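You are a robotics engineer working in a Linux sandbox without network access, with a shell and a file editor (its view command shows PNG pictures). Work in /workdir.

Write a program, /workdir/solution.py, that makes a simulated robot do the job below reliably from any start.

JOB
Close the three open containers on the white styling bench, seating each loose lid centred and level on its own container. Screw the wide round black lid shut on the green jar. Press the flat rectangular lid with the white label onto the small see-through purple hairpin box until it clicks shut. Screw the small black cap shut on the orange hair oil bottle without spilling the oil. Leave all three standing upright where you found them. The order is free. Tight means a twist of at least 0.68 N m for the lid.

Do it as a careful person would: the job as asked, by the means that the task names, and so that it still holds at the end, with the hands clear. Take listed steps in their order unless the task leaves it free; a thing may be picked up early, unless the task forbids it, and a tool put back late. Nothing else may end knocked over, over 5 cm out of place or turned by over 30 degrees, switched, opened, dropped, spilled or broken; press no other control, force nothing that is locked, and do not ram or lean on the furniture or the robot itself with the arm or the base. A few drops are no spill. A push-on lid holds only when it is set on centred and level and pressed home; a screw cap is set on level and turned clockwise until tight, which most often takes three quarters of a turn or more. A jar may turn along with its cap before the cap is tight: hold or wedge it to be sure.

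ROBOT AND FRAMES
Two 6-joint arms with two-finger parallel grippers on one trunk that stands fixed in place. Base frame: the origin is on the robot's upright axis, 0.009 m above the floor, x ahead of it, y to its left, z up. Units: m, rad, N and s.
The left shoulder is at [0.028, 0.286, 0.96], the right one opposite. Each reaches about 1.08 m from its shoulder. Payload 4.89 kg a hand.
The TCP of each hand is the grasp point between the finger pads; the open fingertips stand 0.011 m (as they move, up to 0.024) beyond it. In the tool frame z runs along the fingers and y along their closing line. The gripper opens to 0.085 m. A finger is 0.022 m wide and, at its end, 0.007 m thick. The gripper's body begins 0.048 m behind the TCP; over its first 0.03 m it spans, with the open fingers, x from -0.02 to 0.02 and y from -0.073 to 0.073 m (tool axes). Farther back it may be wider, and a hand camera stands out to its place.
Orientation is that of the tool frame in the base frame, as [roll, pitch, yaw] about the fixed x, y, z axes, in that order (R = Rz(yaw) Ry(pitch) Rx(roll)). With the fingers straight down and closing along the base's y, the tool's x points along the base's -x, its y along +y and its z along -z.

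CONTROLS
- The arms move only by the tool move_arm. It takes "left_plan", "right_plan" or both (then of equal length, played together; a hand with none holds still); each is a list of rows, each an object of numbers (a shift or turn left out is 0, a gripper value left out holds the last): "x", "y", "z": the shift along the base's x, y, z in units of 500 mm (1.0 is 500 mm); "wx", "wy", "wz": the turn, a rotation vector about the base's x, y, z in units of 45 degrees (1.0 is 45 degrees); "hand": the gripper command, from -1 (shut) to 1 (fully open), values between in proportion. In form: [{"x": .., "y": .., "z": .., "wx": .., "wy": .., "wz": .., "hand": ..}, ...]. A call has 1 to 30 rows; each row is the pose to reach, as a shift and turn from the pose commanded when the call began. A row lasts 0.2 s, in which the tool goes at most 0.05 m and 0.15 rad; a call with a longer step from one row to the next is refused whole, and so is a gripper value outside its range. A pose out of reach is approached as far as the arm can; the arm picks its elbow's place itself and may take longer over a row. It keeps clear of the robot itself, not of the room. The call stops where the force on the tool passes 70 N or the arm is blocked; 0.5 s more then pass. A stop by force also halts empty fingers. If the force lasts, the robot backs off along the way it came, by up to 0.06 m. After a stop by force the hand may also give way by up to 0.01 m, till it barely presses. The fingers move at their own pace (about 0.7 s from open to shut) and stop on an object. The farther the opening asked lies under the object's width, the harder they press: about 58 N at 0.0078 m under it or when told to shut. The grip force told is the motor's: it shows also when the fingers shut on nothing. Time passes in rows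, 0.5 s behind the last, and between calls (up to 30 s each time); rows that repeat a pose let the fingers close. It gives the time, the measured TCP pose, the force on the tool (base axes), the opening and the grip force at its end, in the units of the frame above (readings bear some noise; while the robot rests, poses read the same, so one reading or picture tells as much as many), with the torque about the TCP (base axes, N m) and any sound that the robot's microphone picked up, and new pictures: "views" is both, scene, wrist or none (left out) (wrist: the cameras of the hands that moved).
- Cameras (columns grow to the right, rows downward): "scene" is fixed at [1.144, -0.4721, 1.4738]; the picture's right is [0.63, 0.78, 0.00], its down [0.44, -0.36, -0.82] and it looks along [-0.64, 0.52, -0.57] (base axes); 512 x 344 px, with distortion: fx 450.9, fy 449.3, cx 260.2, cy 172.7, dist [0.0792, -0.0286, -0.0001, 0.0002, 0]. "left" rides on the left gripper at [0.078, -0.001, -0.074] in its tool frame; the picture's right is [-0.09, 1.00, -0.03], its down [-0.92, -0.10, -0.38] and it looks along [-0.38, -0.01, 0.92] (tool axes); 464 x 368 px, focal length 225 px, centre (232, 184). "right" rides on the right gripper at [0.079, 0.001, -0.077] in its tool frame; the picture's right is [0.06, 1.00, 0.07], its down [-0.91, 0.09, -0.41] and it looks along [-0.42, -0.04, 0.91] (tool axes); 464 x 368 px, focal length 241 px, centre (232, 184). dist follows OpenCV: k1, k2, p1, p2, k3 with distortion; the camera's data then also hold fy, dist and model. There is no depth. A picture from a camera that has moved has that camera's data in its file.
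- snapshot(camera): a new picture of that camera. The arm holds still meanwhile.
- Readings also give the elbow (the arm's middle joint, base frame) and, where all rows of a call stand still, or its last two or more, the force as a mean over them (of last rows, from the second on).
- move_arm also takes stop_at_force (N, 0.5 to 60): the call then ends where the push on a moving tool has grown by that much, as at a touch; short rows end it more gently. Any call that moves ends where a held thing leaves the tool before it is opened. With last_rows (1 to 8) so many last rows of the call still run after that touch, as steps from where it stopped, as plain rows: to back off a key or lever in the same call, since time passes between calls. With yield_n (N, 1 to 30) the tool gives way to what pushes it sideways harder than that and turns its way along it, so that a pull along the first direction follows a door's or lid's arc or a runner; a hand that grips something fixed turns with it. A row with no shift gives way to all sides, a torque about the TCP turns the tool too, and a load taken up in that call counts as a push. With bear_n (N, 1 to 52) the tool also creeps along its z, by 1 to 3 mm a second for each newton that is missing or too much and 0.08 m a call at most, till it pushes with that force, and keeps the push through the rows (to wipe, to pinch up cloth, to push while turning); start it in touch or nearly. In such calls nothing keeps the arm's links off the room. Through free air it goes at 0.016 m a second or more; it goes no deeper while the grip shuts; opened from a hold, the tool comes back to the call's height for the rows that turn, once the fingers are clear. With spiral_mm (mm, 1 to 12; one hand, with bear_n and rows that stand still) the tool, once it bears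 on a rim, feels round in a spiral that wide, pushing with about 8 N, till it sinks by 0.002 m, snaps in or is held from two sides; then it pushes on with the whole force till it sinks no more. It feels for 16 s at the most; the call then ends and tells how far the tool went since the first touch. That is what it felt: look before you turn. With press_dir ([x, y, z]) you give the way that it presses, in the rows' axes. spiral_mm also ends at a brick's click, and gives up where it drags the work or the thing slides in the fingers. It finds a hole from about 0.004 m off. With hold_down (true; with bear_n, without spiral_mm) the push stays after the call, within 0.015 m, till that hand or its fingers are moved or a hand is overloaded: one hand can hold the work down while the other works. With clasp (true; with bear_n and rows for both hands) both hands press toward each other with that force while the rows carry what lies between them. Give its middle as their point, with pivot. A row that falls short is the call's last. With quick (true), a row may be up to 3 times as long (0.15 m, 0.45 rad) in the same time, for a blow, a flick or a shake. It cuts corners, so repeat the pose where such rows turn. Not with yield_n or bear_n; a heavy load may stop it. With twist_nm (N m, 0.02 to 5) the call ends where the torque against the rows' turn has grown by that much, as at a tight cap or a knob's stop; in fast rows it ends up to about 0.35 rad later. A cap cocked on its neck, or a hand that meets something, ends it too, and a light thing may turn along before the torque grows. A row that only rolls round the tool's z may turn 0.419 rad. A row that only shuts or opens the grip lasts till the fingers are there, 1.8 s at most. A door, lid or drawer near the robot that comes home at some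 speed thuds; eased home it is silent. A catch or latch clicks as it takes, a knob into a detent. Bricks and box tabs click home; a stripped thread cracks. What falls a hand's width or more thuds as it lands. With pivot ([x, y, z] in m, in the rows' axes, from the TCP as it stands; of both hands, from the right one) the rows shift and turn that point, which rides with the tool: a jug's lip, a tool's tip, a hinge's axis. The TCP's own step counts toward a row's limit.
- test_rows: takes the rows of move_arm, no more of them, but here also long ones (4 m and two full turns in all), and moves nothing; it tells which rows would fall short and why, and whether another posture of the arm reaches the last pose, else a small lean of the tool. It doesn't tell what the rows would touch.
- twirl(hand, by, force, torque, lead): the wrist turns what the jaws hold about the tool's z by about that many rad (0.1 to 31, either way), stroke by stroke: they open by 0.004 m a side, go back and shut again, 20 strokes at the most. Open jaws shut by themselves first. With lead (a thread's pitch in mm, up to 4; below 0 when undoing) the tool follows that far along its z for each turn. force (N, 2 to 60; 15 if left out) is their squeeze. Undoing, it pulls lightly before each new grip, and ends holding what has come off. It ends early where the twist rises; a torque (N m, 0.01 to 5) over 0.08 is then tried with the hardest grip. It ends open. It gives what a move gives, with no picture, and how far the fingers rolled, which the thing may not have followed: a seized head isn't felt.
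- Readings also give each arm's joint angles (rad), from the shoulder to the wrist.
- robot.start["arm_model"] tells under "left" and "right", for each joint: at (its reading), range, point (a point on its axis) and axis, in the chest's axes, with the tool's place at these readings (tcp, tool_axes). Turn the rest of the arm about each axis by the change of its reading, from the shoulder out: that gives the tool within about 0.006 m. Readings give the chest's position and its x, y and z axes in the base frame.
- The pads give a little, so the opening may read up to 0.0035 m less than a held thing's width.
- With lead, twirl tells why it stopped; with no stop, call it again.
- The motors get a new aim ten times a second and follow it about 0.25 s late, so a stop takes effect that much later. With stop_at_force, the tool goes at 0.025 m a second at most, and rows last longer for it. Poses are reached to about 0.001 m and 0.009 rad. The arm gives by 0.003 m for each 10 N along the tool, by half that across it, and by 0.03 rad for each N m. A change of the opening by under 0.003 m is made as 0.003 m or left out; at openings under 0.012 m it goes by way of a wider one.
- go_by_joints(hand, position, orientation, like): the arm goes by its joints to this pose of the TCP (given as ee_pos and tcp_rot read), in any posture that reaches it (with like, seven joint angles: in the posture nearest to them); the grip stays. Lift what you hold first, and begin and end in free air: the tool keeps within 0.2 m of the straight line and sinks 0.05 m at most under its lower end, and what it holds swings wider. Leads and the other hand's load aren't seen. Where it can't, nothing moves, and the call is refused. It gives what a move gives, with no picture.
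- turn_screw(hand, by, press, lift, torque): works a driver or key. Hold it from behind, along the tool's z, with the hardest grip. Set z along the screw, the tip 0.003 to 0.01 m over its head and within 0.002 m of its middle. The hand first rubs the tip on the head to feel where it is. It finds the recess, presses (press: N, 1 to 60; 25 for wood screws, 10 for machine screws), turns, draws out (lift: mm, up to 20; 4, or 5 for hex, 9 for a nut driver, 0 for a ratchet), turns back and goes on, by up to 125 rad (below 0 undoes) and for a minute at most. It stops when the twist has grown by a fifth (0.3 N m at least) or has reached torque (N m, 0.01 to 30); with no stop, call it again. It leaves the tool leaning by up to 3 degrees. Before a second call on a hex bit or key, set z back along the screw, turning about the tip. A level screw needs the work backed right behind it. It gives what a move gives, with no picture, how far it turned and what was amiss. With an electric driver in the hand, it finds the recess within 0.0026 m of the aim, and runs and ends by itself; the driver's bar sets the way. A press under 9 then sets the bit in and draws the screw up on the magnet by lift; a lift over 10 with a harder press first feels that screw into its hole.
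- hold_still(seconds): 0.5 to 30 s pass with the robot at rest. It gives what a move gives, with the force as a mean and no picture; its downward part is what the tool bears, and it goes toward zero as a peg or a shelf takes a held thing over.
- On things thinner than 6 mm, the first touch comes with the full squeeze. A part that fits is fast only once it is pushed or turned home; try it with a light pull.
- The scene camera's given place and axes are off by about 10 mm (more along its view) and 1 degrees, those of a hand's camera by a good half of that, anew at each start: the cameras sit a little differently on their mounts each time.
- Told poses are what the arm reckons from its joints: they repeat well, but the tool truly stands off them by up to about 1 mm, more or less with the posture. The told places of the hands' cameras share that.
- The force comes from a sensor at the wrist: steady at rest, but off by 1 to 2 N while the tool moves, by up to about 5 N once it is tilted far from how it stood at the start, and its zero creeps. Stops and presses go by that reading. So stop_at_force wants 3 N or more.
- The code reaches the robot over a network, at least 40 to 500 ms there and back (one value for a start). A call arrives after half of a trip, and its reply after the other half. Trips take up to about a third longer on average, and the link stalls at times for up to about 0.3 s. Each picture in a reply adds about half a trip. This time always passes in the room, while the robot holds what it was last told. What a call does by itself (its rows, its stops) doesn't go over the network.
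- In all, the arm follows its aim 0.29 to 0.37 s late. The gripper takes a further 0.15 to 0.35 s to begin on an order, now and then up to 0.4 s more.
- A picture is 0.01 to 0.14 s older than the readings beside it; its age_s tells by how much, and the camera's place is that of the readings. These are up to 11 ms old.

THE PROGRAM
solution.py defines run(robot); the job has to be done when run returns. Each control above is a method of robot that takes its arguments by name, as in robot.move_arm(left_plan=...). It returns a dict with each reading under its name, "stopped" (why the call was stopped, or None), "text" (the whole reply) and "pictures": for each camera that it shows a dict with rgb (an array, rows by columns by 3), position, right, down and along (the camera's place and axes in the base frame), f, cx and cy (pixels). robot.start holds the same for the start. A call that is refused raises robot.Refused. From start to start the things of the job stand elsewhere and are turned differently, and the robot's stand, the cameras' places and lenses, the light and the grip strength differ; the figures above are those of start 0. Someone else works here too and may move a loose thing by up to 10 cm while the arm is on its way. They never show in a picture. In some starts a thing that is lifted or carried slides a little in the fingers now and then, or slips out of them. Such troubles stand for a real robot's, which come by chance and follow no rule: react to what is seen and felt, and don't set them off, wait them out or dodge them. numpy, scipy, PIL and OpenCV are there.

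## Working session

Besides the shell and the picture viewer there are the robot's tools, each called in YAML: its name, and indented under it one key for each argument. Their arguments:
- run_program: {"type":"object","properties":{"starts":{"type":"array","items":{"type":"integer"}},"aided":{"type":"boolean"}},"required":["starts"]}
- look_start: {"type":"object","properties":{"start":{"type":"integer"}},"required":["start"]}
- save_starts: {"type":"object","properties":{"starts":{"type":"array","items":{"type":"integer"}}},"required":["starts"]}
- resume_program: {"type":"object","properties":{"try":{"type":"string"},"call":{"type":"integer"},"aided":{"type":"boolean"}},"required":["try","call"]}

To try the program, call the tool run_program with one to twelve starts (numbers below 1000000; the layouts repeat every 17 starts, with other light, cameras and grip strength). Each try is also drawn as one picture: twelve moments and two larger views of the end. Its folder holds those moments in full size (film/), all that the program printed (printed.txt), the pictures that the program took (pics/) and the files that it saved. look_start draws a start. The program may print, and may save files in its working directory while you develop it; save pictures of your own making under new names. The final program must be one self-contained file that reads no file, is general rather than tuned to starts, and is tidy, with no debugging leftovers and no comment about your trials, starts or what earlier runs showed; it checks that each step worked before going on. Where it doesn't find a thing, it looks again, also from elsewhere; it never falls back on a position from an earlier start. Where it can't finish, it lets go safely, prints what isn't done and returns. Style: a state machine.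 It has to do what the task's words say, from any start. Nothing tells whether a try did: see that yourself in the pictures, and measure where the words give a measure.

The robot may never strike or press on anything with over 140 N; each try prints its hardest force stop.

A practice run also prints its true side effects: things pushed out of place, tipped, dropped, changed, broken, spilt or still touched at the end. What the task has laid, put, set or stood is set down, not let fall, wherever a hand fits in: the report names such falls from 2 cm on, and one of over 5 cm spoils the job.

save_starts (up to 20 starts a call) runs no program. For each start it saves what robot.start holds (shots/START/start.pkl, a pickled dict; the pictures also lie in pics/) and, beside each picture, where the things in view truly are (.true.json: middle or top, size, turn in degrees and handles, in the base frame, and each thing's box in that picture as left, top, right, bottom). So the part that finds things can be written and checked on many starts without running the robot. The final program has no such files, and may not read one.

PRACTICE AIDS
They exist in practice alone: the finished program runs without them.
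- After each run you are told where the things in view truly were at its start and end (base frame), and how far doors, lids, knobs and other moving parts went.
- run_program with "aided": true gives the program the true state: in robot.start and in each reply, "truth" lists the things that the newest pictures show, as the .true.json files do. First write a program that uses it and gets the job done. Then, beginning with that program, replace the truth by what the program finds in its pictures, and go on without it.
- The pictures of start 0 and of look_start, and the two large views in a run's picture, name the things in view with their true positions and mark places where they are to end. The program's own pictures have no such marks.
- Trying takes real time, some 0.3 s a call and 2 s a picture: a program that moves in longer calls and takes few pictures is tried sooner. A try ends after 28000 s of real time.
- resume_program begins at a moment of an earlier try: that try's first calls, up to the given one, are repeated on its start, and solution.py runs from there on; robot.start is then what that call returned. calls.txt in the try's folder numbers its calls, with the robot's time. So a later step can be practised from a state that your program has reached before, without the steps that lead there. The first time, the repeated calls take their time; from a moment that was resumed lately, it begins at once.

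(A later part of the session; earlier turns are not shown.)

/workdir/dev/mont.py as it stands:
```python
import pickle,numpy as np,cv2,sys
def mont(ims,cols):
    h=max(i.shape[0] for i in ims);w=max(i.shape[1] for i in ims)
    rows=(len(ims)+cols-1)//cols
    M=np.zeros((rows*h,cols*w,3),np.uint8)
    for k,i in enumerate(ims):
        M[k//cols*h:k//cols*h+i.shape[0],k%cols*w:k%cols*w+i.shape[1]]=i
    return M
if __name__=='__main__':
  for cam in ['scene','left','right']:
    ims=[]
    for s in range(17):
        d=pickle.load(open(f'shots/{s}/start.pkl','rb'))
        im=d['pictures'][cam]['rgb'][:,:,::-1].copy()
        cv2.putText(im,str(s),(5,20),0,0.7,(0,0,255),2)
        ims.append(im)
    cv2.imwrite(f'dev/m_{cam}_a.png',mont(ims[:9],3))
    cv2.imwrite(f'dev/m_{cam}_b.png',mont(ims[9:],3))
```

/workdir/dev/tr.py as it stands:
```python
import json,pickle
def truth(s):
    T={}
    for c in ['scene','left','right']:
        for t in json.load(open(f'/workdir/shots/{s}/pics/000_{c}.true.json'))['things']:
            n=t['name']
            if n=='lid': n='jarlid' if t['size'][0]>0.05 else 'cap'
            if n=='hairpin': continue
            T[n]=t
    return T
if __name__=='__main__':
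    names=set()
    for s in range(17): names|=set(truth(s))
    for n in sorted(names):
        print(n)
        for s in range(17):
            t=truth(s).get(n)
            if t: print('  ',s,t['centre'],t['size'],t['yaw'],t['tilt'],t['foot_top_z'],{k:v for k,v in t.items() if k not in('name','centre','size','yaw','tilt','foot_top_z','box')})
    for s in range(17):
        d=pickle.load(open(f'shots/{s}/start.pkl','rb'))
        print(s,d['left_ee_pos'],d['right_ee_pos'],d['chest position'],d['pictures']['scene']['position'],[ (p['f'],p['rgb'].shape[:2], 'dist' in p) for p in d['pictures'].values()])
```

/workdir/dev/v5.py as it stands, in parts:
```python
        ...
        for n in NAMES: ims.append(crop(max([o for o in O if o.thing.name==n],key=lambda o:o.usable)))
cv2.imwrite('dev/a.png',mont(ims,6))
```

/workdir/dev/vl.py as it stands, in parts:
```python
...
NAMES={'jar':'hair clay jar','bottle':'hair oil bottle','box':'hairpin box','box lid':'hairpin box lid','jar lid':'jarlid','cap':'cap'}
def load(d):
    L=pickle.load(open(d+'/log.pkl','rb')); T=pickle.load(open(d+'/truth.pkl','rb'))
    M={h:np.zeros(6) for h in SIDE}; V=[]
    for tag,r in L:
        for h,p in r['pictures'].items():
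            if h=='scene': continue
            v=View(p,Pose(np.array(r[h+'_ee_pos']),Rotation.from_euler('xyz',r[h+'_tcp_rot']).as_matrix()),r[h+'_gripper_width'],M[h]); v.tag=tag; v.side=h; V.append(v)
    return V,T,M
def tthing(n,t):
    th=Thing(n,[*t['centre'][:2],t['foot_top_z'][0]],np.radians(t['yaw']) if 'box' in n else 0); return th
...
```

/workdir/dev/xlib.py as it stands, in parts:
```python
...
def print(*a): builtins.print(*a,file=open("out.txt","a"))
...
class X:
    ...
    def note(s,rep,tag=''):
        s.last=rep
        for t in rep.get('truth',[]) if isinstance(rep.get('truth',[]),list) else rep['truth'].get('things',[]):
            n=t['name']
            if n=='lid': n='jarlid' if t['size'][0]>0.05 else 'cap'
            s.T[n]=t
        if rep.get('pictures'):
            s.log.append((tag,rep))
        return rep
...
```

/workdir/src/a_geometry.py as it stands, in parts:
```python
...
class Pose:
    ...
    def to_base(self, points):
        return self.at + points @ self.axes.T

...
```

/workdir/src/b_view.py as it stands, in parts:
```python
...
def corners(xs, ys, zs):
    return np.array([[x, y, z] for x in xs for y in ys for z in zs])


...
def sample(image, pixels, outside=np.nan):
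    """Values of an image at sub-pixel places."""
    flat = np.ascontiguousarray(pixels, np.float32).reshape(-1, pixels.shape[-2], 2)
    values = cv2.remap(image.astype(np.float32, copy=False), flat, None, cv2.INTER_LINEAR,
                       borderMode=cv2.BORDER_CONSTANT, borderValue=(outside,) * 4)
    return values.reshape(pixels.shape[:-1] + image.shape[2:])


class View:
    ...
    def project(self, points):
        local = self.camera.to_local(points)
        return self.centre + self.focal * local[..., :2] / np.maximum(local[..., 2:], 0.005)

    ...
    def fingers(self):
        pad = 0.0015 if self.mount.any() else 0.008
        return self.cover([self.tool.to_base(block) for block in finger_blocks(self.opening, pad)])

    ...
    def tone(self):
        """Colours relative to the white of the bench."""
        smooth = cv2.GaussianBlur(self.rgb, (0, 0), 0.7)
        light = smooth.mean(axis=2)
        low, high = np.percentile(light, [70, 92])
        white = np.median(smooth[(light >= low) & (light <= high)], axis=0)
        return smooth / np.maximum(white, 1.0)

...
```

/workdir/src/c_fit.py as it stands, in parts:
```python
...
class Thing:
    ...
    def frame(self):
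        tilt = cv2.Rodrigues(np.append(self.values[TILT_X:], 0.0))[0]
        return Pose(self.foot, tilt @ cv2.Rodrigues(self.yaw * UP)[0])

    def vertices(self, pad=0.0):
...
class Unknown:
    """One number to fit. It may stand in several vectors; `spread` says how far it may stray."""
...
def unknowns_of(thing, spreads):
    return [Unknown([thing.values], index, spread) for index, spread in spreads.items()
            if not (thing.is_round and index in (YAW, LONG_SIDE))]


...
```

```bash
cd /workdir && ls runs/011_start0 runs/011_start0/pics | head -60; ls pics | head; python3 - <<'E'
import sys; sys.path.insert(0,'dev')
from tr import truth
for s in range(17):
    T=truth(s)
    print(s,' | '.join(f"{n[-9:]} {t['centre'][0]:.2f},{t['centre'][1]:.2f} {t['size'][0]*1e3:.0f}x{t['size'][1]*1e3:.0f}x{t['size'][2]*1e3:.0f}" for n,t in T.items() if t['centre'][0]<1.0 and 'roller' not in n))
E
```

```text
runs/011_start0:
calls.txt
film
film.png
log.pkl
pics
printed.txt
solution.py
truth.pkl

runs/011_start0/pics:
000_left.json
000_left.png
000_right.json
000_right.png
000_scene.json
000_scene.png
001_left.json
001_left.png
002_right.json
002_right.png
003_left.json
003_left.png
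005_left.json
005_left.png
006_left.json
006_left.png
008_left.json
008_left.png
009_left.json
009_left.png
011_left.json
011_left.png
014_left.json
014_left.png
015_left.json
015_left.png
020_left.json
020_left.png
021_left.json
021_left.png
025_right.json
025_right.png
027_right.json
027_right.png
028_right.json
028_right.png
030_right.json
030_right.png
031_right.json
031_right.png
033_right.json
033_right.png
036_right.json
036_right.png
037_right.json
037_right.png
042_right.json
042_right.png
043_right.json
0  clay jar 0.84,-0.01 84x84x58 | irpin box 0.69,-0.25 80x49x44 | il bottle 0.77,0.13 45x45x140 | cap 0.70,0.27 34x34x22 | jarlid 0.74,0.02 78x78x16 | brush pot 0.81,0.33 111x111x143 | n box lid 0.75,-0.12 82x51x8
1  clay jar 0.87,-0.14 85x85x52 | irpin box 0.89,-0.48 80x49x40 | il bottle 0.76,0.15 45x45x127 | cap 0.73,0.24 34x34x20 | jarlid 0.72,-0.02 79x78x15 | brush pot 0.72,-0.52 113x113x146 | n box lid 0.73,-0.13 82x51x7
2  clay jar 0.89,0.11 76x76x54 | irpin box 0.86,-0.14 71x44x41 | il bottle 0.81,0.23 40x40x131 | cap 0.78,0.33 30x30x20 | jarlid 0.78,0.09 70x70x15 | n box lid 0.79,-0.03 73x46x7
3  clay jar 0.87,-0.26 77x77x52 | irpin box 0.89,-0.44 72x44x39 | il bottle 0.91,-0.09 40x40x126 | cap 0.77,0.04 30x30x20 | n box lid 0.75,-0.30 74x46x7 | brush pot 0.88,0.09 97x97x142
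4  clay jar 0.88,-0.01 84x84x60 | irpin box 0.85,-0.23 79x49x45 | il bottle 0.76,-0.06 44x44x145 | n box lid 0.74,-0.17 81x51x8 | brush pot 0.81,-0.41 102x102x156
5  clay jar 0.86,-0.14 74x74x46 | irpin box 0.85,-0.33 70x43x34 | il bottle 0.83,0.01 39x39x110 | cap 0.75,0.12 29x29x17 | n box lid 0.75,-0.21 72x45x6 | brush pot 0.86,0.16 96x96x115
6  clay jar 0.85,-0.28 78x78x53 | irpin box 0.78,-0.44 73x45x40 | il bottle 0.89,-0.05 41x41x128 | cap 0.77,0.06 31x31x20 | jarlid 0.73,-0.03 72x71x15 | n box lid 0.77,-0.25 75x47x7
7  clay jar 0.86,-0.10 77x77x49 | irpin box 0.72,-0.39 73x45x37 | il bottle 0.72,0.08 41x41x119 | brush pot 0.75,-0.63 100x100x135 | n box lid 0.78,-0.26 75x46x6 | cap 0.83,0.05 31x31x19 | jarlid 0.77,-0.03 72x71x14
8  clay jar 0.88,-0.02 85x85x54 | irpin box 0.84,-0.19 80x49x41 | il bottle 0.82,0.23 45x45x132 | cap 0.78,0.34 34x34x21 | n box lid 0.76,-0.11 82x51x7 | jarlid 0.82,0.10 79x78x15
9  clay jar 0.86,-0.14 85x85x58 | irpin box 0.67,-0.33 80x49x44 | il bottle 0.88,0.31 45x45x141 | n box lid 0.70,-0.22 82x51x8
10  clay jar 0.83,-0.06 84x84x53 | irpin box 0.78,-0.31 79x49x40 | il bottle 0.85,0.16 44x44x127 | n box lid 0.75,-0.18 81x51x7 | cap 0.77,0.30 33x33x20
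11  clay jar 0.89,-0.06 83x83x52 | irpin box 0.86,-0.25 78x48x39 | il bottle 0.90,0.05 44x44x125 | n box lid 0.75,-0.24 80x50x7 | brush pot 0.76,0.04 108x108x142 | cap 0.76,0.16 33x33x20 | jarlid 0.76,-0.10 77x76x15Traceback (most recent call last):
  File "<stdin>", line 5, in <module>
  File "<stdin>", line 5, in <genexpr>
KeyError: 'size'
```

View /workdir/start0/pics/000_scene.png

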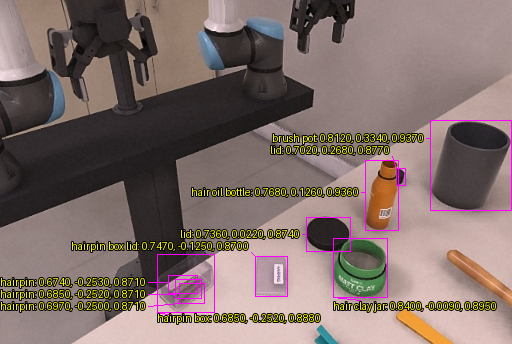

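```bash
cd /workdir && (cat src/a_geometry.py dev/xlib.py dev/e7.py) > solution.py && sed -i "s/if n=='lid': n='jarlid' if t\['size'\]\[0\]>0.05 else 'cap'/if n=='lid': n='jarlid' if t['size'][0]>0.05 else 'cap'/" solution.py && diff solution.py runs/011_start0/solution.py && echo same
```

```text
0a1,55
> import numpy as np, pickle, time, builtins
> def print(*a): builtins.print(*a,file=open("out.txt","a"))
> from scipy.spatial.transform import Rotation as Rot
> def rz(a): return Rot.from_rotvec([0,0,a]).as_matrix()
> def ry(a): return Rot.from_rotvec([0,a,0]).as_matrix()
> def rx(a): return Rot.from_rotvec([a,0,0]).as_matrix()
> DOWN=np.diag([-1.,1,-1])
> def ori(yaw=0,lean=0): return rz(yaw)@ry(-lean)@DOWN
> class X:
>     def __init__(s,robot):
>         s.r=robot; s.last=robot.start; s.log=[]; s.T={}; s.note(robot.start,'start')
>     def note(s,rep,tag=''):
>         s.last=rep
>         for t in rep.get('truth',[]) if isinstance(rep.get('truth',[]),list) else rep['truth'].get('things',[]):
>             n=t['name']
>             if n=='lid': n='jarlid' if t['size'][0]>0.05 else 'cap'
>             s.T[n]=t
>         if rep.get('pictures'):
>             s.log.append((tag,rep))
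>         return rep
>     def save(s): pickle.dump(s.log,open('log.pkl','wb'))
>     def pose(s,h): return np.array(s.last[h+'_ee_pos']),Rot.from_euler('xyz',s.last[h+'_tcp_rot']).as_matrix()
>     def show(s,h,tag=''):
>         l=s.last
>         extra=[x.replace("; the commanded pose now lies on the row's line, as far along as the tool got","")[:260] for x in l['text'].split('\n') if not x.startswith(('left_','right_','chest','clock','pictures','left joints','right joints'))]
>         p,R=s.pose(h)
>         f=lambda v,k,d:' '.join(f'{a*k:.{d}f}' for a in v)
>         print(f"{tag} t={l['clock']} p={f(p,1000,1)} yaw={np.degrees(np.arctan2(-R[0,1],R[1,1])):.1f} z={f(R[:2,2],57.3,1)} F={f(l[h+'_ft_force'],1,1)} T={f(l[h+'_ft_torque'],1,2)} w={l[h+'_gripper_width']*1000:.1f} g={l[h+'_grip_force']:.0f}",*extra)
>     def tr(s,*ns,cam='scene'):
>         s.snap(cam); s.log.pop()
>         print('      TRUE',' | '.join(f"{n[-6:]} {[int(round(a*1000)) for a in s.T[n]['centre'][:2]+s.T[n]['foot_top_z']]} y{s.T[n]['yaw']:.0f} t{s.T[n]['tilt']}" for n in ns))
>     def top(s,n): return np.array([*s.T[n]['centre'][:2],s.T[n]['foot_top_z'][1]])
>     def rows(s,d,w,n=None,width=None,v=0.04,om=0.13):
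>         d=np.array(d,float);w=np.array(w,float)
>         n=n or int(max(1,np.ceil(np.linalg.norm(d)/v),np.ceil(np.linalg.norm(w)/om)))
>         out=[]
>         for i in range(1,n+1):
>             a=d*i/n/0.5;b=w*i/n/(np.pi/4)
>             r=dict(x=a[0],y=a[1],z=a[2],wx=b[0],wy=b[1],wz=b[2])
>             r={k:float(x) for k,x in r.items()}
>             if width is not None: r['hand']=float(np.clip(width/0.085*2-1,-1,1))
>             out.append(r)
>         return out
>     def rel(s,h,d=(0,0,0),w=(0,0,0),n=None,width=None,v=0.04,om=0.13,tag='',**k):
>         s.note(s.r.move_arm(**{h+'_plan':s.rows(d,w,n,width,v,om)},**k),tag); s.show(h,tag); return s.last
>     def go(s,h,p,R=None,**k):
>         p0,R0=s.pose(h)
>         w=(0,0,0) if R is None else Rot.from_matrix(R@R0.T).as_rotvec()
>         return s.rel(h,np.array(p)-p0,w,**k)
>     def grip(s,h,width,tag='grip',**k): return s.rel(h,width=width,tag=tag,**k)
>     def snap(s,c,tag=''):
>         rep=s.r.snapshot(camera=c)
>         l=s.last
>         s.note({**l,**rep},tag)
>         return rep
120,174d174
< import numpy as np, pickle, time, builtins
< def print(*a): builtins.print(*a,file=open("out.txt","a"))
< from scipy.spatial.transform import Rotation as Rot
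< def rz(a): return Rot.from_rotvec([0,0,a]).as_matrix()
< def ry(a): return Rot.from_rotvec([0,a,0]).as_matrix()
< def rx(a): return Rot.from_rotvec([a,0,0]).as_matrix()
< DOWN=np.diag([-1.,1,-1])
< def ori(yaw=0,lean=0): return rz(yaw)@ry(-lean)@DOWN
< class X:
<     def __init__(s,robot):
<         s.r=robot; s.last=robot.start; s.log=[]; s.T={}; s.note(robot.start,'start')
<     def note(s,rep,tag=''):
<         s.last=rep
<         for t in rep.get('truth',[]) if isinstance(rep.get('truth',[]),list) else rep['truth'].get('things',[]):
<             n=t['name']
<             if n=='lid': n='jarlid' if t['size'][0]>0.05 else 'cap'
<             s.T[n]=t
<         if rep.get('pictures'):
<             s.log.append((tag,rep))
<         return rep
<     def save(s): pickle.dump(s.log,open('log.pkl','wb'))
<     def pose(s,h): return np.array(s.last[h+'_ee_pos']),Rot.from_euler('xyz',s.last[h+'_tcp_rot']).as_matrix()
<     def show(s,h,tag=''):
<         l=s.last
<         extra=[x.replace("; the commanded pose now lies on the row's line, as far along as the tool got","")[:260] for x in l['text'].split('\n') if not x.startswith(('left_','right_','chest','clock','pictures','left joints','right joints'))]
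<         p,R=s.pose(h)
<         f=lambda v,k,d:' '.join(f'{a*k:.{d}f}' for a in v)
<         print(f"{tag} t={l['clock']} p={f(p,1000,1)} yaw={np.degrees(np.arctan2(-R[0,1],R[1,1])):.1f} z={f(R[:2,2],57.3,1)} F={f(l[h+'_ft_force'],1,1)} T={f(l[h+'_ft_torque'],1,2)} w={l[h+'_gripper_width']*1000:.1f} g={l[h+'_grip_force']:.0f}",*extra)
<     def tr(s,*ns,cam='scene'):
<         s.snap(cam); s.log.pop()
<         print('      TRUE',' | '.join(f"{n[-6:]} {[int(round(a*1000)) for a in s.T[n]['centre'][:2]+s.T[n]['foot_top_z']]} y{s.T[n]['yaw']:.0f} t{s.T[n]['tilt']}" for n in ns))
<     def top(s,n): return np.array([*s.T[n]['centre'][:2],s.T[n]['foot_top_z'][1]])
<     def rows(s,d,w,n=None,width=None,v=0.04,om=0.13):
<         d=np.array(d,float);w=np.array(w,float)
<         n=n or int(max(1,np.ceil(np.linalg.norm(d)/v),np.ceil(np.linalg.norm(w)/om)))
<         out=[]
<         for i in range(1,n+1):
<             a=d*i/n/0.5;b=w*i/n/(np.pi/4)
<             r=dict(x=a[0],y=a[1],z=a[2],wx=b[0],wy=b[1],wz=b[2])
<             r={k:float(x) for k,x in r.items()}
<             if width is not None: r['hand']=float(np.clip(width/0.085*2-1,-1,1))
<             out.append(r)
<         return out
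<     def rel(s,h,d=(0,0,0),w=(0,0,0),n=None,width=None,v=0.04,om=0.13,tag='',**k):
<         s.note(s.r.move_arm(**{h+'_plan':s.rows(d,w,n,width,v,om)},**k),tag); s.show(h,tag); return s.last
<     def go(s,h,p,R=None,**k):
<         p0,R0=s.pose(h)
<         w=(0,0,0) if R is None else Rot.from_matrix(R@R0.T).as_rotvec()
<         return s.rel(h,np.array(p)-p0,w,**k)
<     def grip(s,h,width,tag='grip',**k): return s.rel(h,width=width,tag=tag,**k)
<     def snap(s,c,tag=''):
<         rep=s.r.snapshot(camera=c)
<         l=s.last
<         s.note({**l,**rep},tag)
<         return rep
```

run_program:
  starts: [19,21,23,25,27,29,30,32,33]
  aided: true

```text
start 19: the program ran to its end; ended at 117 s after 36 calls; force stops 0; side effects: none; picture: runs/012_start19/film.png
truly, at the start (base frame, m): hair clay jar middle [0.886, 0.112, 0.848], turned -63.0 degrees; hairpin box middle [0.857, -0.145, 0.842], turned 93.0 degrees; hair oil bottle middle [0.809, 0.225, 0.887], turned 119.0 degrees; lid middle [0.78, 0.333, 0.831], turned -71.0 degrees
truly, at the end (base frame, m): hair clay jar middle [0.886, 0.112, 0.848], turned -63.0 degrees; hairpin box middle [0.857, -0.145, 0.842], turned 93.0 degrees; hair oil bottle middle [0.809, 0.225, 0.887], turned 119.0 degrees; lid middle [0.78, 0.333, 0.831], turned -71.0 degrees; brush pot middle [0.824, -0.381, 0.892], turned -49.0 degrees; lid middle [0.776, 0.087, 0.829], turned -85.0 degrees
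truly, parts that move: teal straightener arm turns from -6 (shut) to 0 (open) degrees: -6 at the start, -6 to -6 on the way, -6 at the end; curling tong lever turns from 0 (shut) to 22 (open) degrees: -0 at the start, -0 to -0 on the way, -0 at the end; teal straightener switch turns from -10 (shut) to 10 (open) degrees: -10 at the start, -10 to -10 on the way, -10 at the end; brush drawer slides from 0 (shut) to 361 (open) mm: 0 at the start, 0 to 0 on the way, 0 at the end; teal clip jaw turns from 0 (shut) to 32 (open) degrees: -0 at the start, -0 to -0 on the way, -0 at the end; purple clip jaw turns from 0 (shut) to 32 (open) degrees: -0 at the start, -0 to -0 on the way, -0 at the end; orange clip jaw turns from 0 (shut) to 32 (open) degrees: -0 at the start, -0 to -0 on the way, -0 at the end; roller drawer slides from 0 (shut) to 361 (open) mm: 0 at the start, 0 to 0 on the way, 0 at the end

start 21: the program ran to its end; ended at 94 s after 32 calls; force stops 0; side effects: none; picture: runs/012_start21/film.png
truly, at the start (base frame, m): hair clay jar middle [0.877, -0.011, 0.945], turned -177.0 degrees; hairpin box middle [0.85, -0.232, 0.937], turned 162.0 degrees; hair oil bottle middle [0.757, -0.062, 0.987], turned -86.0 degrees; hairpin box lid middle [0.742, -0.175, 0.918], turned -101.0 degrees; lid middle [0.763, 0.081, 0.923], turned -57.0 degrees; brush pot middle [0.81, -0.412, 0.992], turned 34.0 degrees; lid middle [0.826, 0.282, 0.926], turned -33.0 degrees
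truly, at the end (base frame, m): hair clay jar middle [0.877, -0.011, 0.945], turned -177.0 degrees; hairpin box middle [0.85, -0.232, 0.937], turned 162.0 degrees; hair oil bottle middle [0.757, -0.062, 0.987], turned -86.0 degrees; brush pot middle [0.81, -0.412, 0.992], turned 34.0 degrees; hairpin box lid middle [0.742, -0.175, 0.918], turned -101.0 degrees; lid middle [0.826, 0.282, 0.926], turned -33.0 degrees; lid middle [0.763, 0.081, 0.923], turned -57.0 degrees
truly, parts that move: teal straightener arm turns from -6 (shut) to 0 (open) degrees: -6 at the start, -6 to -6 on the way, -6 at the end; brush drawer slides from 0 (shut) to 401 (open) mm: 0 at the start, 0 to 0 on the way, 0 at the end; teal clip jaw turns from 0 (shut) to 32 (open) degrees: -0 at the start, -0 to -0 on the way, -0 at the end; roller drawer slides from 0 (shut) to 401 (open) mm: 0 at the start, 0 to 0 on the way, 0 at the end; purple clip jaw turns from 0 (shut) to 32 (open) degrees: -0 at the start, -0 to -0 on the way, -0 at the end; orange clip jaw turns from 0 (shut) to 32 (open) degrees: -0 at the start, -0 to -0 on the way, -0 at the end

start 23: the program ran to its end; ended at 117 s after 36 calls; force stops 0; side effects: none; picture: runs/012_start23/film.png
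truly, at the start (base frame, m): hair clay jar middle [0.851, -0.285, 0.818], turned -158.0 degrees; hairpin box middle [0.78, -0.435, 0.812], turned -65.0 degrees; hair oil bottle middle [0.887, -0.053, 0.856], turned -61.0 degrees; lid middle [0.769, 0.056, 0.802], turned -134.0 degrees; lid middle [0.729, -0.032, 0.799], turned -48.0 degrees
truly, at the end (base frame, m): hair clay jar middle [0.851, -0.285, 0.818], turned -158.0 degrees; hairpin box middle [0.78, -0.435, 0.812], turned -65.0 degrees; hair oil bottle middle [0.887, -0.053, 0.856], turned -61.0 degrees; hairpin box lid middle [0.766, -0.252, 0.795], turned -111.0 degrees
truly, parts that move: teal straightener arm turns from -6 (shut) to 0 (open) degrees: -6 at the start, -6 to -6 on the way, -6 at the end; teal straightener switch turns from -10 (shut) to 10 (open) degrees: -10 at the start, -10 to -10 on the way, -10 at the end; curling tong lever turns from 0 (shut) to 22 (open) degrees: -0 at the start, -0 to -0 on the way, -0 at the end; curling tong switch turns from -10 (shut) to 10 (open) degrees: -10 at the start, -10 to -10 on the way, -10 at the end; brush drawer slides from 0 (shut) to 370 (open) mm: 0 at the start, 0 to 0 on the way, 0 at the end; roller drawer slides from 0 (shut) to 370 (open) mm: 0 at the start, 0 to 0 on the way, 0 at the end; teal clip jaw turns from 0 (shut) to 32 (open) degrees: -0 at the start, -0 to -0 on the way, -0 at the end; purple clip jaw turns from 0 (shut) to 32 (open) degrees: -0 at the start, -0 to -0 on the way, -0 at the end

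start 25: the program ran to its end; ended at 93 s after 32 calls; force stops 0; side effects: none; picture: runs/012_start25/film.png
truly, at the start (base frame, m): hair clay jar middle [0.882, -0.021, 0.859], turned 144.0 degrees; hairpin box middle [0.839, -0.193, 0.852], turned -153.0 degrees; hair oil bottle middle [0.822, 0.233, 0.897], turned 145.0 degrees; hairpin box lid middle [0.758, -0.11, 0.835], turned -49.0 degrees; lid middle [0.777, 0.335, 0.842], turned -28.0 degrees; hairpin middle [0.834, -0.183, 0.836], turned -158.0 degrees; hairpin middle [0.84, -0.193, 0.836], turned -154.0 degrees; lid middle [0.816, 0.1, 0.839], turned -75.0 degrees
truly, at the end (base frame, m): hair clay jar middle [0.882, -0.021, 0.859], turned 144.0 degrees; hairpin box middle [0.839, -0.193, 0.852], turned -153.0 degrees; hair oil bottle middle [0.822, 0.233, 0.897], turned 145.0 degrees; lid middle [0.777, 0.335, 0.842], turned -28.0 degrees; hairpin box lid middle [0.758, -0.11, 0.835], turned -49.0 degrees; hairpin middle [0.84, -0.193, 0.836], turned -154.0 degrees; hairpin middle [0.834, -0.183, 0.836], turned -158.0 degrees; brush pot middle [0.94, -0.333, 0.905], turned -85.0 degrees
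truly, parts that move: teal straightener arm turns from -6 (shut) to 0 (open) degrees: -6 at the start, -6 to -6 on the way, -6 at the end; curling tong lever turns from 0 (shut) to 22 (open) degrees: -0 at the start, -0 to -0 on the way, -0 at the end; teal clip jaw turns from 0 (shut) to 32 (open) degrees: -0 at the start, -0 to -0 on the way, -0 at the end; purple clip jaw turns from 0 (shut) to 32 (open) degrees: -0 at the start, -0 to -0 on the way, -0 at the end; roller drawer slides from 0 (shut) to 405 (open) mm: 0 at the start, 0 to 0 on the way, 0 at the end; orange clip jaw turns from 0 (shut) to 32 (open) degrees: -0 at the start, -0 to -0 on the way, -0 at the end

start 27: the program ran to its end; ended at 110 s after 36 calls; force stops 0; side effects: none; picture: runs/012_start27/film.png
truly, at the start (base frame, m): hair clay jar middle [0.835, -0.058, 0.829], turned 149.0 degrees; hairpin box middle [0.782, -0.31, 0.823], turned 62.0 degrees; hair oil bottle middle [0.855, 0.156, 0.866], turned 50.0 degrees; hairpin box lid middle [0.748, -0.177, 0.806], turned -145.0 degrees; hairpin middle [0.772, -0.304, 0.808], turned 65.0 degrees; hairpin middle [0.782, -0.31, 0.808], turned 61.0 degrees; lid middle [0.764, 0.055, 0.81], turned -129.0 degrees; lid middle [0.769, 0.3, 0.813], turned -96.0 degrees
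truly, at the end (base frame, m): hair clay jar middle [0.835, -0.058, 0.829], turned 149.0 degrees; hairpin box middle [0.782, -0.31, 0.823], turned 62.0 degrees; hair oil bottle middle [0.855, 0.156, 0.866], turned 50.0 degrees; lid middle [0.769, 0.3, 0.813], turned -96.0 degrees; hairpin middle [0.772, -0.304, 0.808], turned 65.0 degrees; hairpin middle [0.782, -0.31, 0.808], turned 61.0 degrees; hairpin box lid middle [0.748, -0.177, 0.806], turned -145.0 degrees
truly, parts that move: teal straightener arm turns from -6 (shut) to 0 (open) degrees: -6 at the start, -6 to -6 on the way, -6 at the end; curling tong lever turns from 0 (shut) to 22 (open) degrees: -0 at the start, -0 to -0 on the way, -0 at the end; teal straightener switch turns from -10 (shut) to 10 (open) degrees: -10 at the start, -10 to -10 on the way, -10 at the end; teal clip jaw turns from 0 (shut) to 32 (open) degrees: -0 at the start, -0 to -0 on the way, -0 at the end; purple clip jaw turns from 0 (shut) to 32 (open) degrees: -0 at the start, -0 to -0 on the way, -0 at the end; orange clip jaw turns from 0 (shut) to 32 (open) degrees: -0 at the start, -0 to -0 on the way, -0 at the end; roller drawer slides from 0 (shut) to 402 (open) mm: 0 at the start, 0 to 0 on the way, 0 at the end

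start 29: the program ran to its end; ended at 101 s after 36 calls; force stops 0; side effects: none; picture: runs/012_start29/film.png
truly, at the start (base frame, m): hair clay jar middle [0.835, -0.112, 0.728], turned 43.0 degrees; hairpin box middle [0.757, -0.254, 0.722], turned 11.0 degrees; hair oil bottle middle [0.769, 0.257, 0.761], turned -129.0 degrees; hairpin middle [0.755, -0.244, 0.708], turned 14.0 degrees; hairpin middle [0.757, -0.254, 0.708], turned 10.0 degrees; hairpin middle [0.759, -0.264, 0.708], turned 6.0 degrees; hairpin box lid middle [0.75, -0.148, 0.707], turned -57.0 degrees; purple clip jaw middle [0.916, -0.255, 0.716], turned to -0.0 degrees (shut 0.0, open 32.0); brush pot middle [0.745, 0.444, 0.769], turned -84.0 degrees; sectioning clip middle [0.916, -0.255, 0.706], turned 168.0 degrees; lid middle [0.723, 0.035, 0.711], turned -49.0 degrees; hair roller middle [0.94, -0.402, 0.723], turned 90.0 degrees; lid middle [0.814, 0.186, 0.713], turned -87.0 degrees; hair roller middle [0.985, -0.353, 0.723], turned 29.0 degrees; roller tray middle [0.98, -0.391, 0.721], turned -131.0 degrees; roller drawer middle [0.877, -0.191, 0.585], slid to 0.0 (shut 0.0, open 0.35)
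truly, at the end (base frame, m): hair clay jar middle [0.835, -0.112, 0.728], turned 43.0 degrees; hairpin box middle [0.757, -0.254, 0.722], turned 11.0 degrees; hair oil bottle middle [0.769, 0.257, 0.761], turned -129.0 degrees; brush pot middle [0.745, 0.444, 0.769], turned -84.0 degrees; hairpin middle [0.759, -0.264, 0.708], turned 6.0 degrees; hairpin middle [0.757, -0.254, 0.708], turned 10.0 degrees; hairpin middle [0.755, -0.244, 0.708], turned 14.0 degrees; hairpin box lid middle [0.75, -0.148, 0.707], turned -57.0 degrees; lid middle [0.814, 0.186, 0.713], turned -87.0 degrees; lid middle [0.723, 0.035, 0.711], turned -49.0 degrees
truly, parts that move: purple clip jaw turns from 0 (shut) to 32 (open) degrees: -0 at the start, -0 to -0 on the way, -0 at the end; roller drawer slides from 0 (shut) to 350 (open) mm: 0 at the start, 0 to 0 on the way, 0 at the end; teal clip jaw turns from 0 (shut) to 32 (open) degrees: -0 at the start, -0 to -0 on the way, -0 at the end; teal straightener arm turns from -6 (shut) to 0 (open) degrees: -6 at the start, -6 to -6 on the way, -6 at the end; teal straightener switch turns from -10 (shut) to 10 (open) degrees: -10 at the start, -10 to -10 on the way, -10 at the end; curling tong lever turns from 0 (shut) to 22 (open) degrees: -0 at the start, -0 to -0 on the way, -0 at the end; curling tong switch turns from -10 (shut) to 10 (open) degrees: -10 at the start, -10 to -10 on the way, -10 at the end; brush drawer slides from 0 (shut) to 350 (open) mm: 0 at the start, 0 to 0 on the way, 0 at the end

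start 30: the program ran to its end; ended at 78 s after 28 calls; force stops 0; side effects: none; picture: runs/012_start30/film.png
truly, at the start (base frame, m): hair clay jar middle [0.871, 0.121, 0.905], turned 106.0 degrees; hairpin box middle [0.857, -0.349, 0.898], turned 110.0 degrees; hair oil bottle middle [0.913, 0.246, 0.947], turned -102.0 degrees; lid middle [0.814, 0.28, 0.887], turned -73.0 degrees
truly, at the end (base frame, m): hair clay jar middle [0.871, 0.121, 0.905], turned 106.0 degrees; hairpin box middle [0.857, -0.349, 0.898], turned 110.0 degrees; hair oil bottle middle [0.913, 0.246, 0.947], turned -102.0 degrees; lid middle [0.814, 0.28, 0.887], turned -73.0 degrees; hairpin middle [0.846, -0.353, 0.882], turned 113.0 degrees; hairpin middle [0.867, -0.345, 0.882], turned 105.0 degrees; hairpin box lid middle [0.83, -0.2, 0.88], turned -119.0 degrees
truly, parts that move: teal straightener arm turns from -6 (shut) to 0 (open) degrees: -6 at the start, -6 to -6 on the way, -6 at the end; curling tong lever turns from 0 (shut) to 22 (open) degrees: -0 at the start, -0 to -0 on the way, -0 at the end; purple clip jaw turns from 0 (shut) to 32 (open) degrees: -0 at the start, -0 to -0 on the way, -0 at the end; orange clip jaw turns from 0 (shut) to 32 (open) degrees: -0 at the start, -0 to -0 on the way, -0 at the end; teal clip jaw turns from 0 (shut) to 32 (open) degrees: -0 at the start, -0 to -0 on the way, -0 at the end

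start 32: the program ran to its end; ended at 92 s after 32 calls; force stops 0; side effects: none; picture: runs/012_start32/film.png
truly, at the start (base frame, m): hair clay jar middle [0.919, -0.048, 0.815], turned -73.0 degrees; hairpin box middle [0.827, -0.387, 0.809], turned 72.0 degrees; hair oil bottle middle [0.821, 0.24, 0.852], turned 25.0 degrees; lid middle [0.825, 0.105, 0.799], turned -104.0 degrees
truly, at the end (base frame, m): hair clay jar middle [0.919, -0.048, 0.815], turned -73.0 degrees; hairpin box middle [0.827, -0.387, 0.809], turned 72.0 degrees; hair oil bottle middle [0.821, 0.24, 0.852], turned 25.0 degrees; hairpin middle [0.817, -0.384, 0.794], turned 75.0 degrees; hairpin middle [0.827, -0.387, 0.794], turned 71.0 degrees; hairpin middle [0.837, -0.39, 0.794], turned 67.0 degrees; hairpin box lid middle [0.833, -0.234, 0.792], turned -68.0 degrees; brush pot middle [0.899, 0.399, 0.856], turned 44.0 degrees
truly, parts that move: teal straightener arm turns from -6 (shut) to 0 (open) degrees: -6 at the start, -6 to -6 on the way, -6 at the end; teal straightener switch turns from -10 (shut) to 10 (open) degrees: -10 at the start, -10 to -10 on the way, -10 at the end; curling tong lever turns from 0 (shut) to 22 (open) degrees: -0 at the start, -0 to -0 on the way, -0 at the end; brush drawer slides from 0 (shut) to 365 (open) mm: 0 at the start, 0 to 0 on the way, 0 at the end; roller drawer slides from 0 (shut) to 365 (open) mm: 0 at the start, 0 to 0 on the way, 0 at the end; purple clip jaw turns from 0 (shut) to 32 (open) degrees: -0 at the start, -0 to -0 on the way, -0 at the end; teal clip jaw turns from 0 (shut) to 32 (open) degrees: -0 at the start, -0 to -0 on the way, -0 at the end; orange clip jaw turns from 0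 (shut) to 32 (open) degrees: -0 at the start, -0 to -0 on the way, -0 at the end

start 33: the program ran to its end; ended at 98 s after 32 calls; force stops 0; side effects: none; picture: runs/012_start33/film.png
truly, at the start (base frame, m): hair clay jar middle [0.879, -0.153, 0.905], turned -117.0 degrees; hairpin box middle [0.842, -0.582, 0.898], turned -147.0 degrees; hair oil bottle middle [0.841, 0.239, 0.946], turned -164.0 degrees; brush pot middle [0.728, -0.431, 0.953], turned 143.0 degrees; lid middle [0.74, -0.14, 0.884], turned -39.0 degrees; hairpin box lid middle [0.773, -0.307, 0.88], turned -60.0 degrees
truly, at the end (base frame, m): hair clay jar middle [0.879, -0.153, 0.905], turned -117.0 degrees; hairpin box middle [0.842, -0.582, 0.898], turned -147.0 degrees; hair oil bottle middle [0.841, 0.239, 0.946], turned -164.0 degrees; brush pot middle [0.728, -0.431, 0.953], turned 143.0 degrees; hairpin box lid middle [0.773, -0.307, 0.88], turned -60.0 degrees; lid middle [0.74, -0.14, 0.884], turned -39.0 degrees
truly, parts that move: teal straightener arm turns from -6 (shut) to 0 (open) degrees: -6 at the start, -6 to -6 on the way, -6 at the end; teal straightener switch turns from -10 (shut) to 10 (open) degrees: -10 at the start, -10 to -10 on the way, -10 at the end; curling tong lever turns from 0 (shut) to 22 (open) degrees: -0 at the start, -0 to -0 on the way, -0 at the end; teal clip jaw turns from 0 (shut) to 32 (open) degrees: -0 at the start, -0 to -0 on the way, -0 at the end; purple clip jaw turns from 0 (shut) to 32 (open) degrees: -0 at the start, -0 to -0 on the way, -0 at the end; orange clip jaw turns from 0 (shut) to 32 (open) degrees: -0 at the start, -0 to -0 on the way, -0 at the end; roller drawer slides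 from 0 (shut) to 404 (open) mm: 0 at the start, 0 to 0 on the way, 0 at the end
```

```bash
cd /workdir && cat >> dev/vl.py <<'E'
RUNS={int(d.split('start')[1])%17:d for d in glob.glob('/workdir/runs/01[12]_start*')}
E
cat > dev/lay.py <<'E'
from vl import *
ims=[]
for s in range(17):
    V,T,M=load(RUNS[s]); V=[v for v in V if v.tag in('high','survey')]
    tz=T['hair clay jar']['foot_top_z'][0]
    xs,ys=np.arange(0.58,1.12,0.0025),np.arange(-0.72,0.55,0.0025)
    P=np.stack(np.meshgrid(xs,ys,[tz+0.004],indexing='ij'),-1)[:,:,0]
    A=[]
    for v in V:
        t=v.tone.copy(); f=v.fingers(); t[f]=np.nan; A.append(sample(t,v.project(P)))
    im=np.ascontiguousarray(np.clip(np.nan_to_num(np.nanmedian(A,0))*220,0,255).astype(np.uint8)[:,:,::-1])
    for n,t in T.items():
        if n in list(NAMES.values())+['brush pot','roller tray']:
            c=((t['centre'][1]-ys[0])/.0025,(t['centre'][0]-xs[0])/.0025)
            if 'box' in n or 'tray' in n: cv2.polylines(im,[cv2.boxPoints((c,(t['size'][1]/.0025,t['size'][0]/.0025),-t['yaw'])).round().astype(np.int32)],True,(0,0,255))
            else: cv2.circle(im,(round(c[0]),round(c[1])),round(t['size'][0]/.005),(0,0,255))
    cv2.putText(im,f'{s} z{tz}',(5,15),0,0.5,(0,255,255)); ims.append(im)
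cv2.imwrite('dev/a.png',mont(ims,3))
E
python3 -W ignore dev/lay.py
```

```text
(no output)
```

View /workdir/dev/a.png

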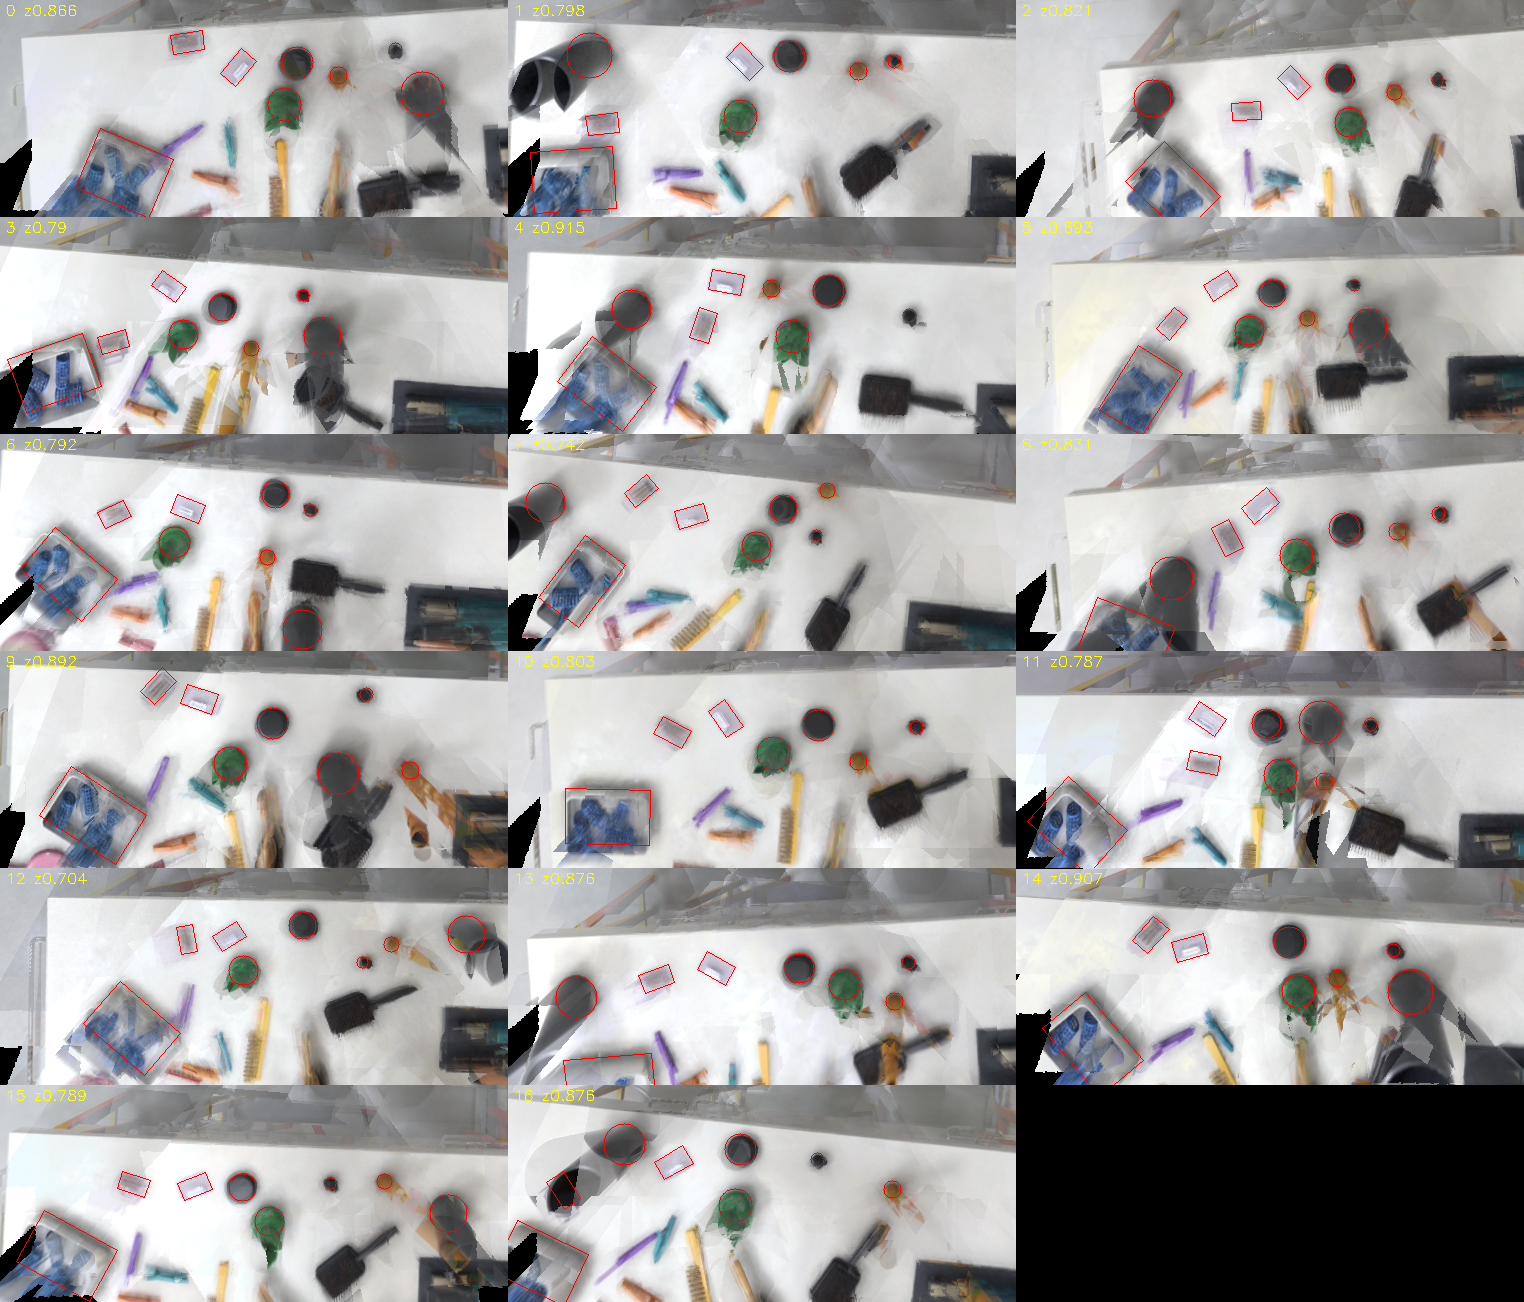

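```bash
cd /workdir && cat >> dev/vl.py <<'E'
def true_things(T):
    th={}
    for n in NAMES:
        t=T[NAMES[n]]; a=tthing(n,t); a.values[WIDTH]=t['size'][1]; a.values[HEIGHT]=t['size'][2]
        if 'box' in n: a.values[LONG_SIDE]=t['size'][0]/t['size'][1]
        th[n]=a
    return th
def calibrated(s):
    V,T,M=load(RUNS[s]); th=true_things(T); R=[t for t in th.values() if t.is_round]
    U=[Unknown([M[h]],i,[.006,.006,.012,.012,.012,.012][i]) for h in M for i in range(6)]
    for t in R: U+=unknowns_of(t,{X:.0004,Y:.0004,WIDTH:.002})
    fit([(v,t) for v in V for t in R],U,R,(12,12,10,8,6,4,3,2.5,2.5))
    return V,T,M,true_things(T)
E
cat > dev/v6.py <<'E'
from vl import *
ims=[]
for s in (0,7,10,12):
    V,T,M,th=calibrated(s)
    for n in ('box','box lid'):
        for v in V:
            if v.tag==NAMES[n]:
                t=th[n]; size=380
                px=v.project(t.vertices()); c=(px.min(0)+px.max(0))/2; r=np.ptp(px,axis=0).max()/2*1.15+4; k=size/2/r
                A=np.array([[k,0,size/2-k*c[0]],[0,k,size/2-k*c[1]]]); im=cv2.warpAffine(np.clip((v.tone-0.55)*2*255,0,255).astype(np.uint8)[:,:,::-1],A,(size,size),flags=cv2.INTER_CUBIC)
                L=t.width*t.values[LONG_SIDE]/2
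                for p in v.project(t.frame().to_base(corners((-L,L),(-t.width/2,t.width/2),(0,t.height)))): cv2.circle(im,tuple(np.round((p-c)*k+size/2).astype(int).tolist()),2,(0,0,255),-1)
                ims.append(im)
cv2.imwrite('dev/a.png',mont(ims,4))
E
python3 -W ignore dev/v6.py
```

```text
(no output)
```

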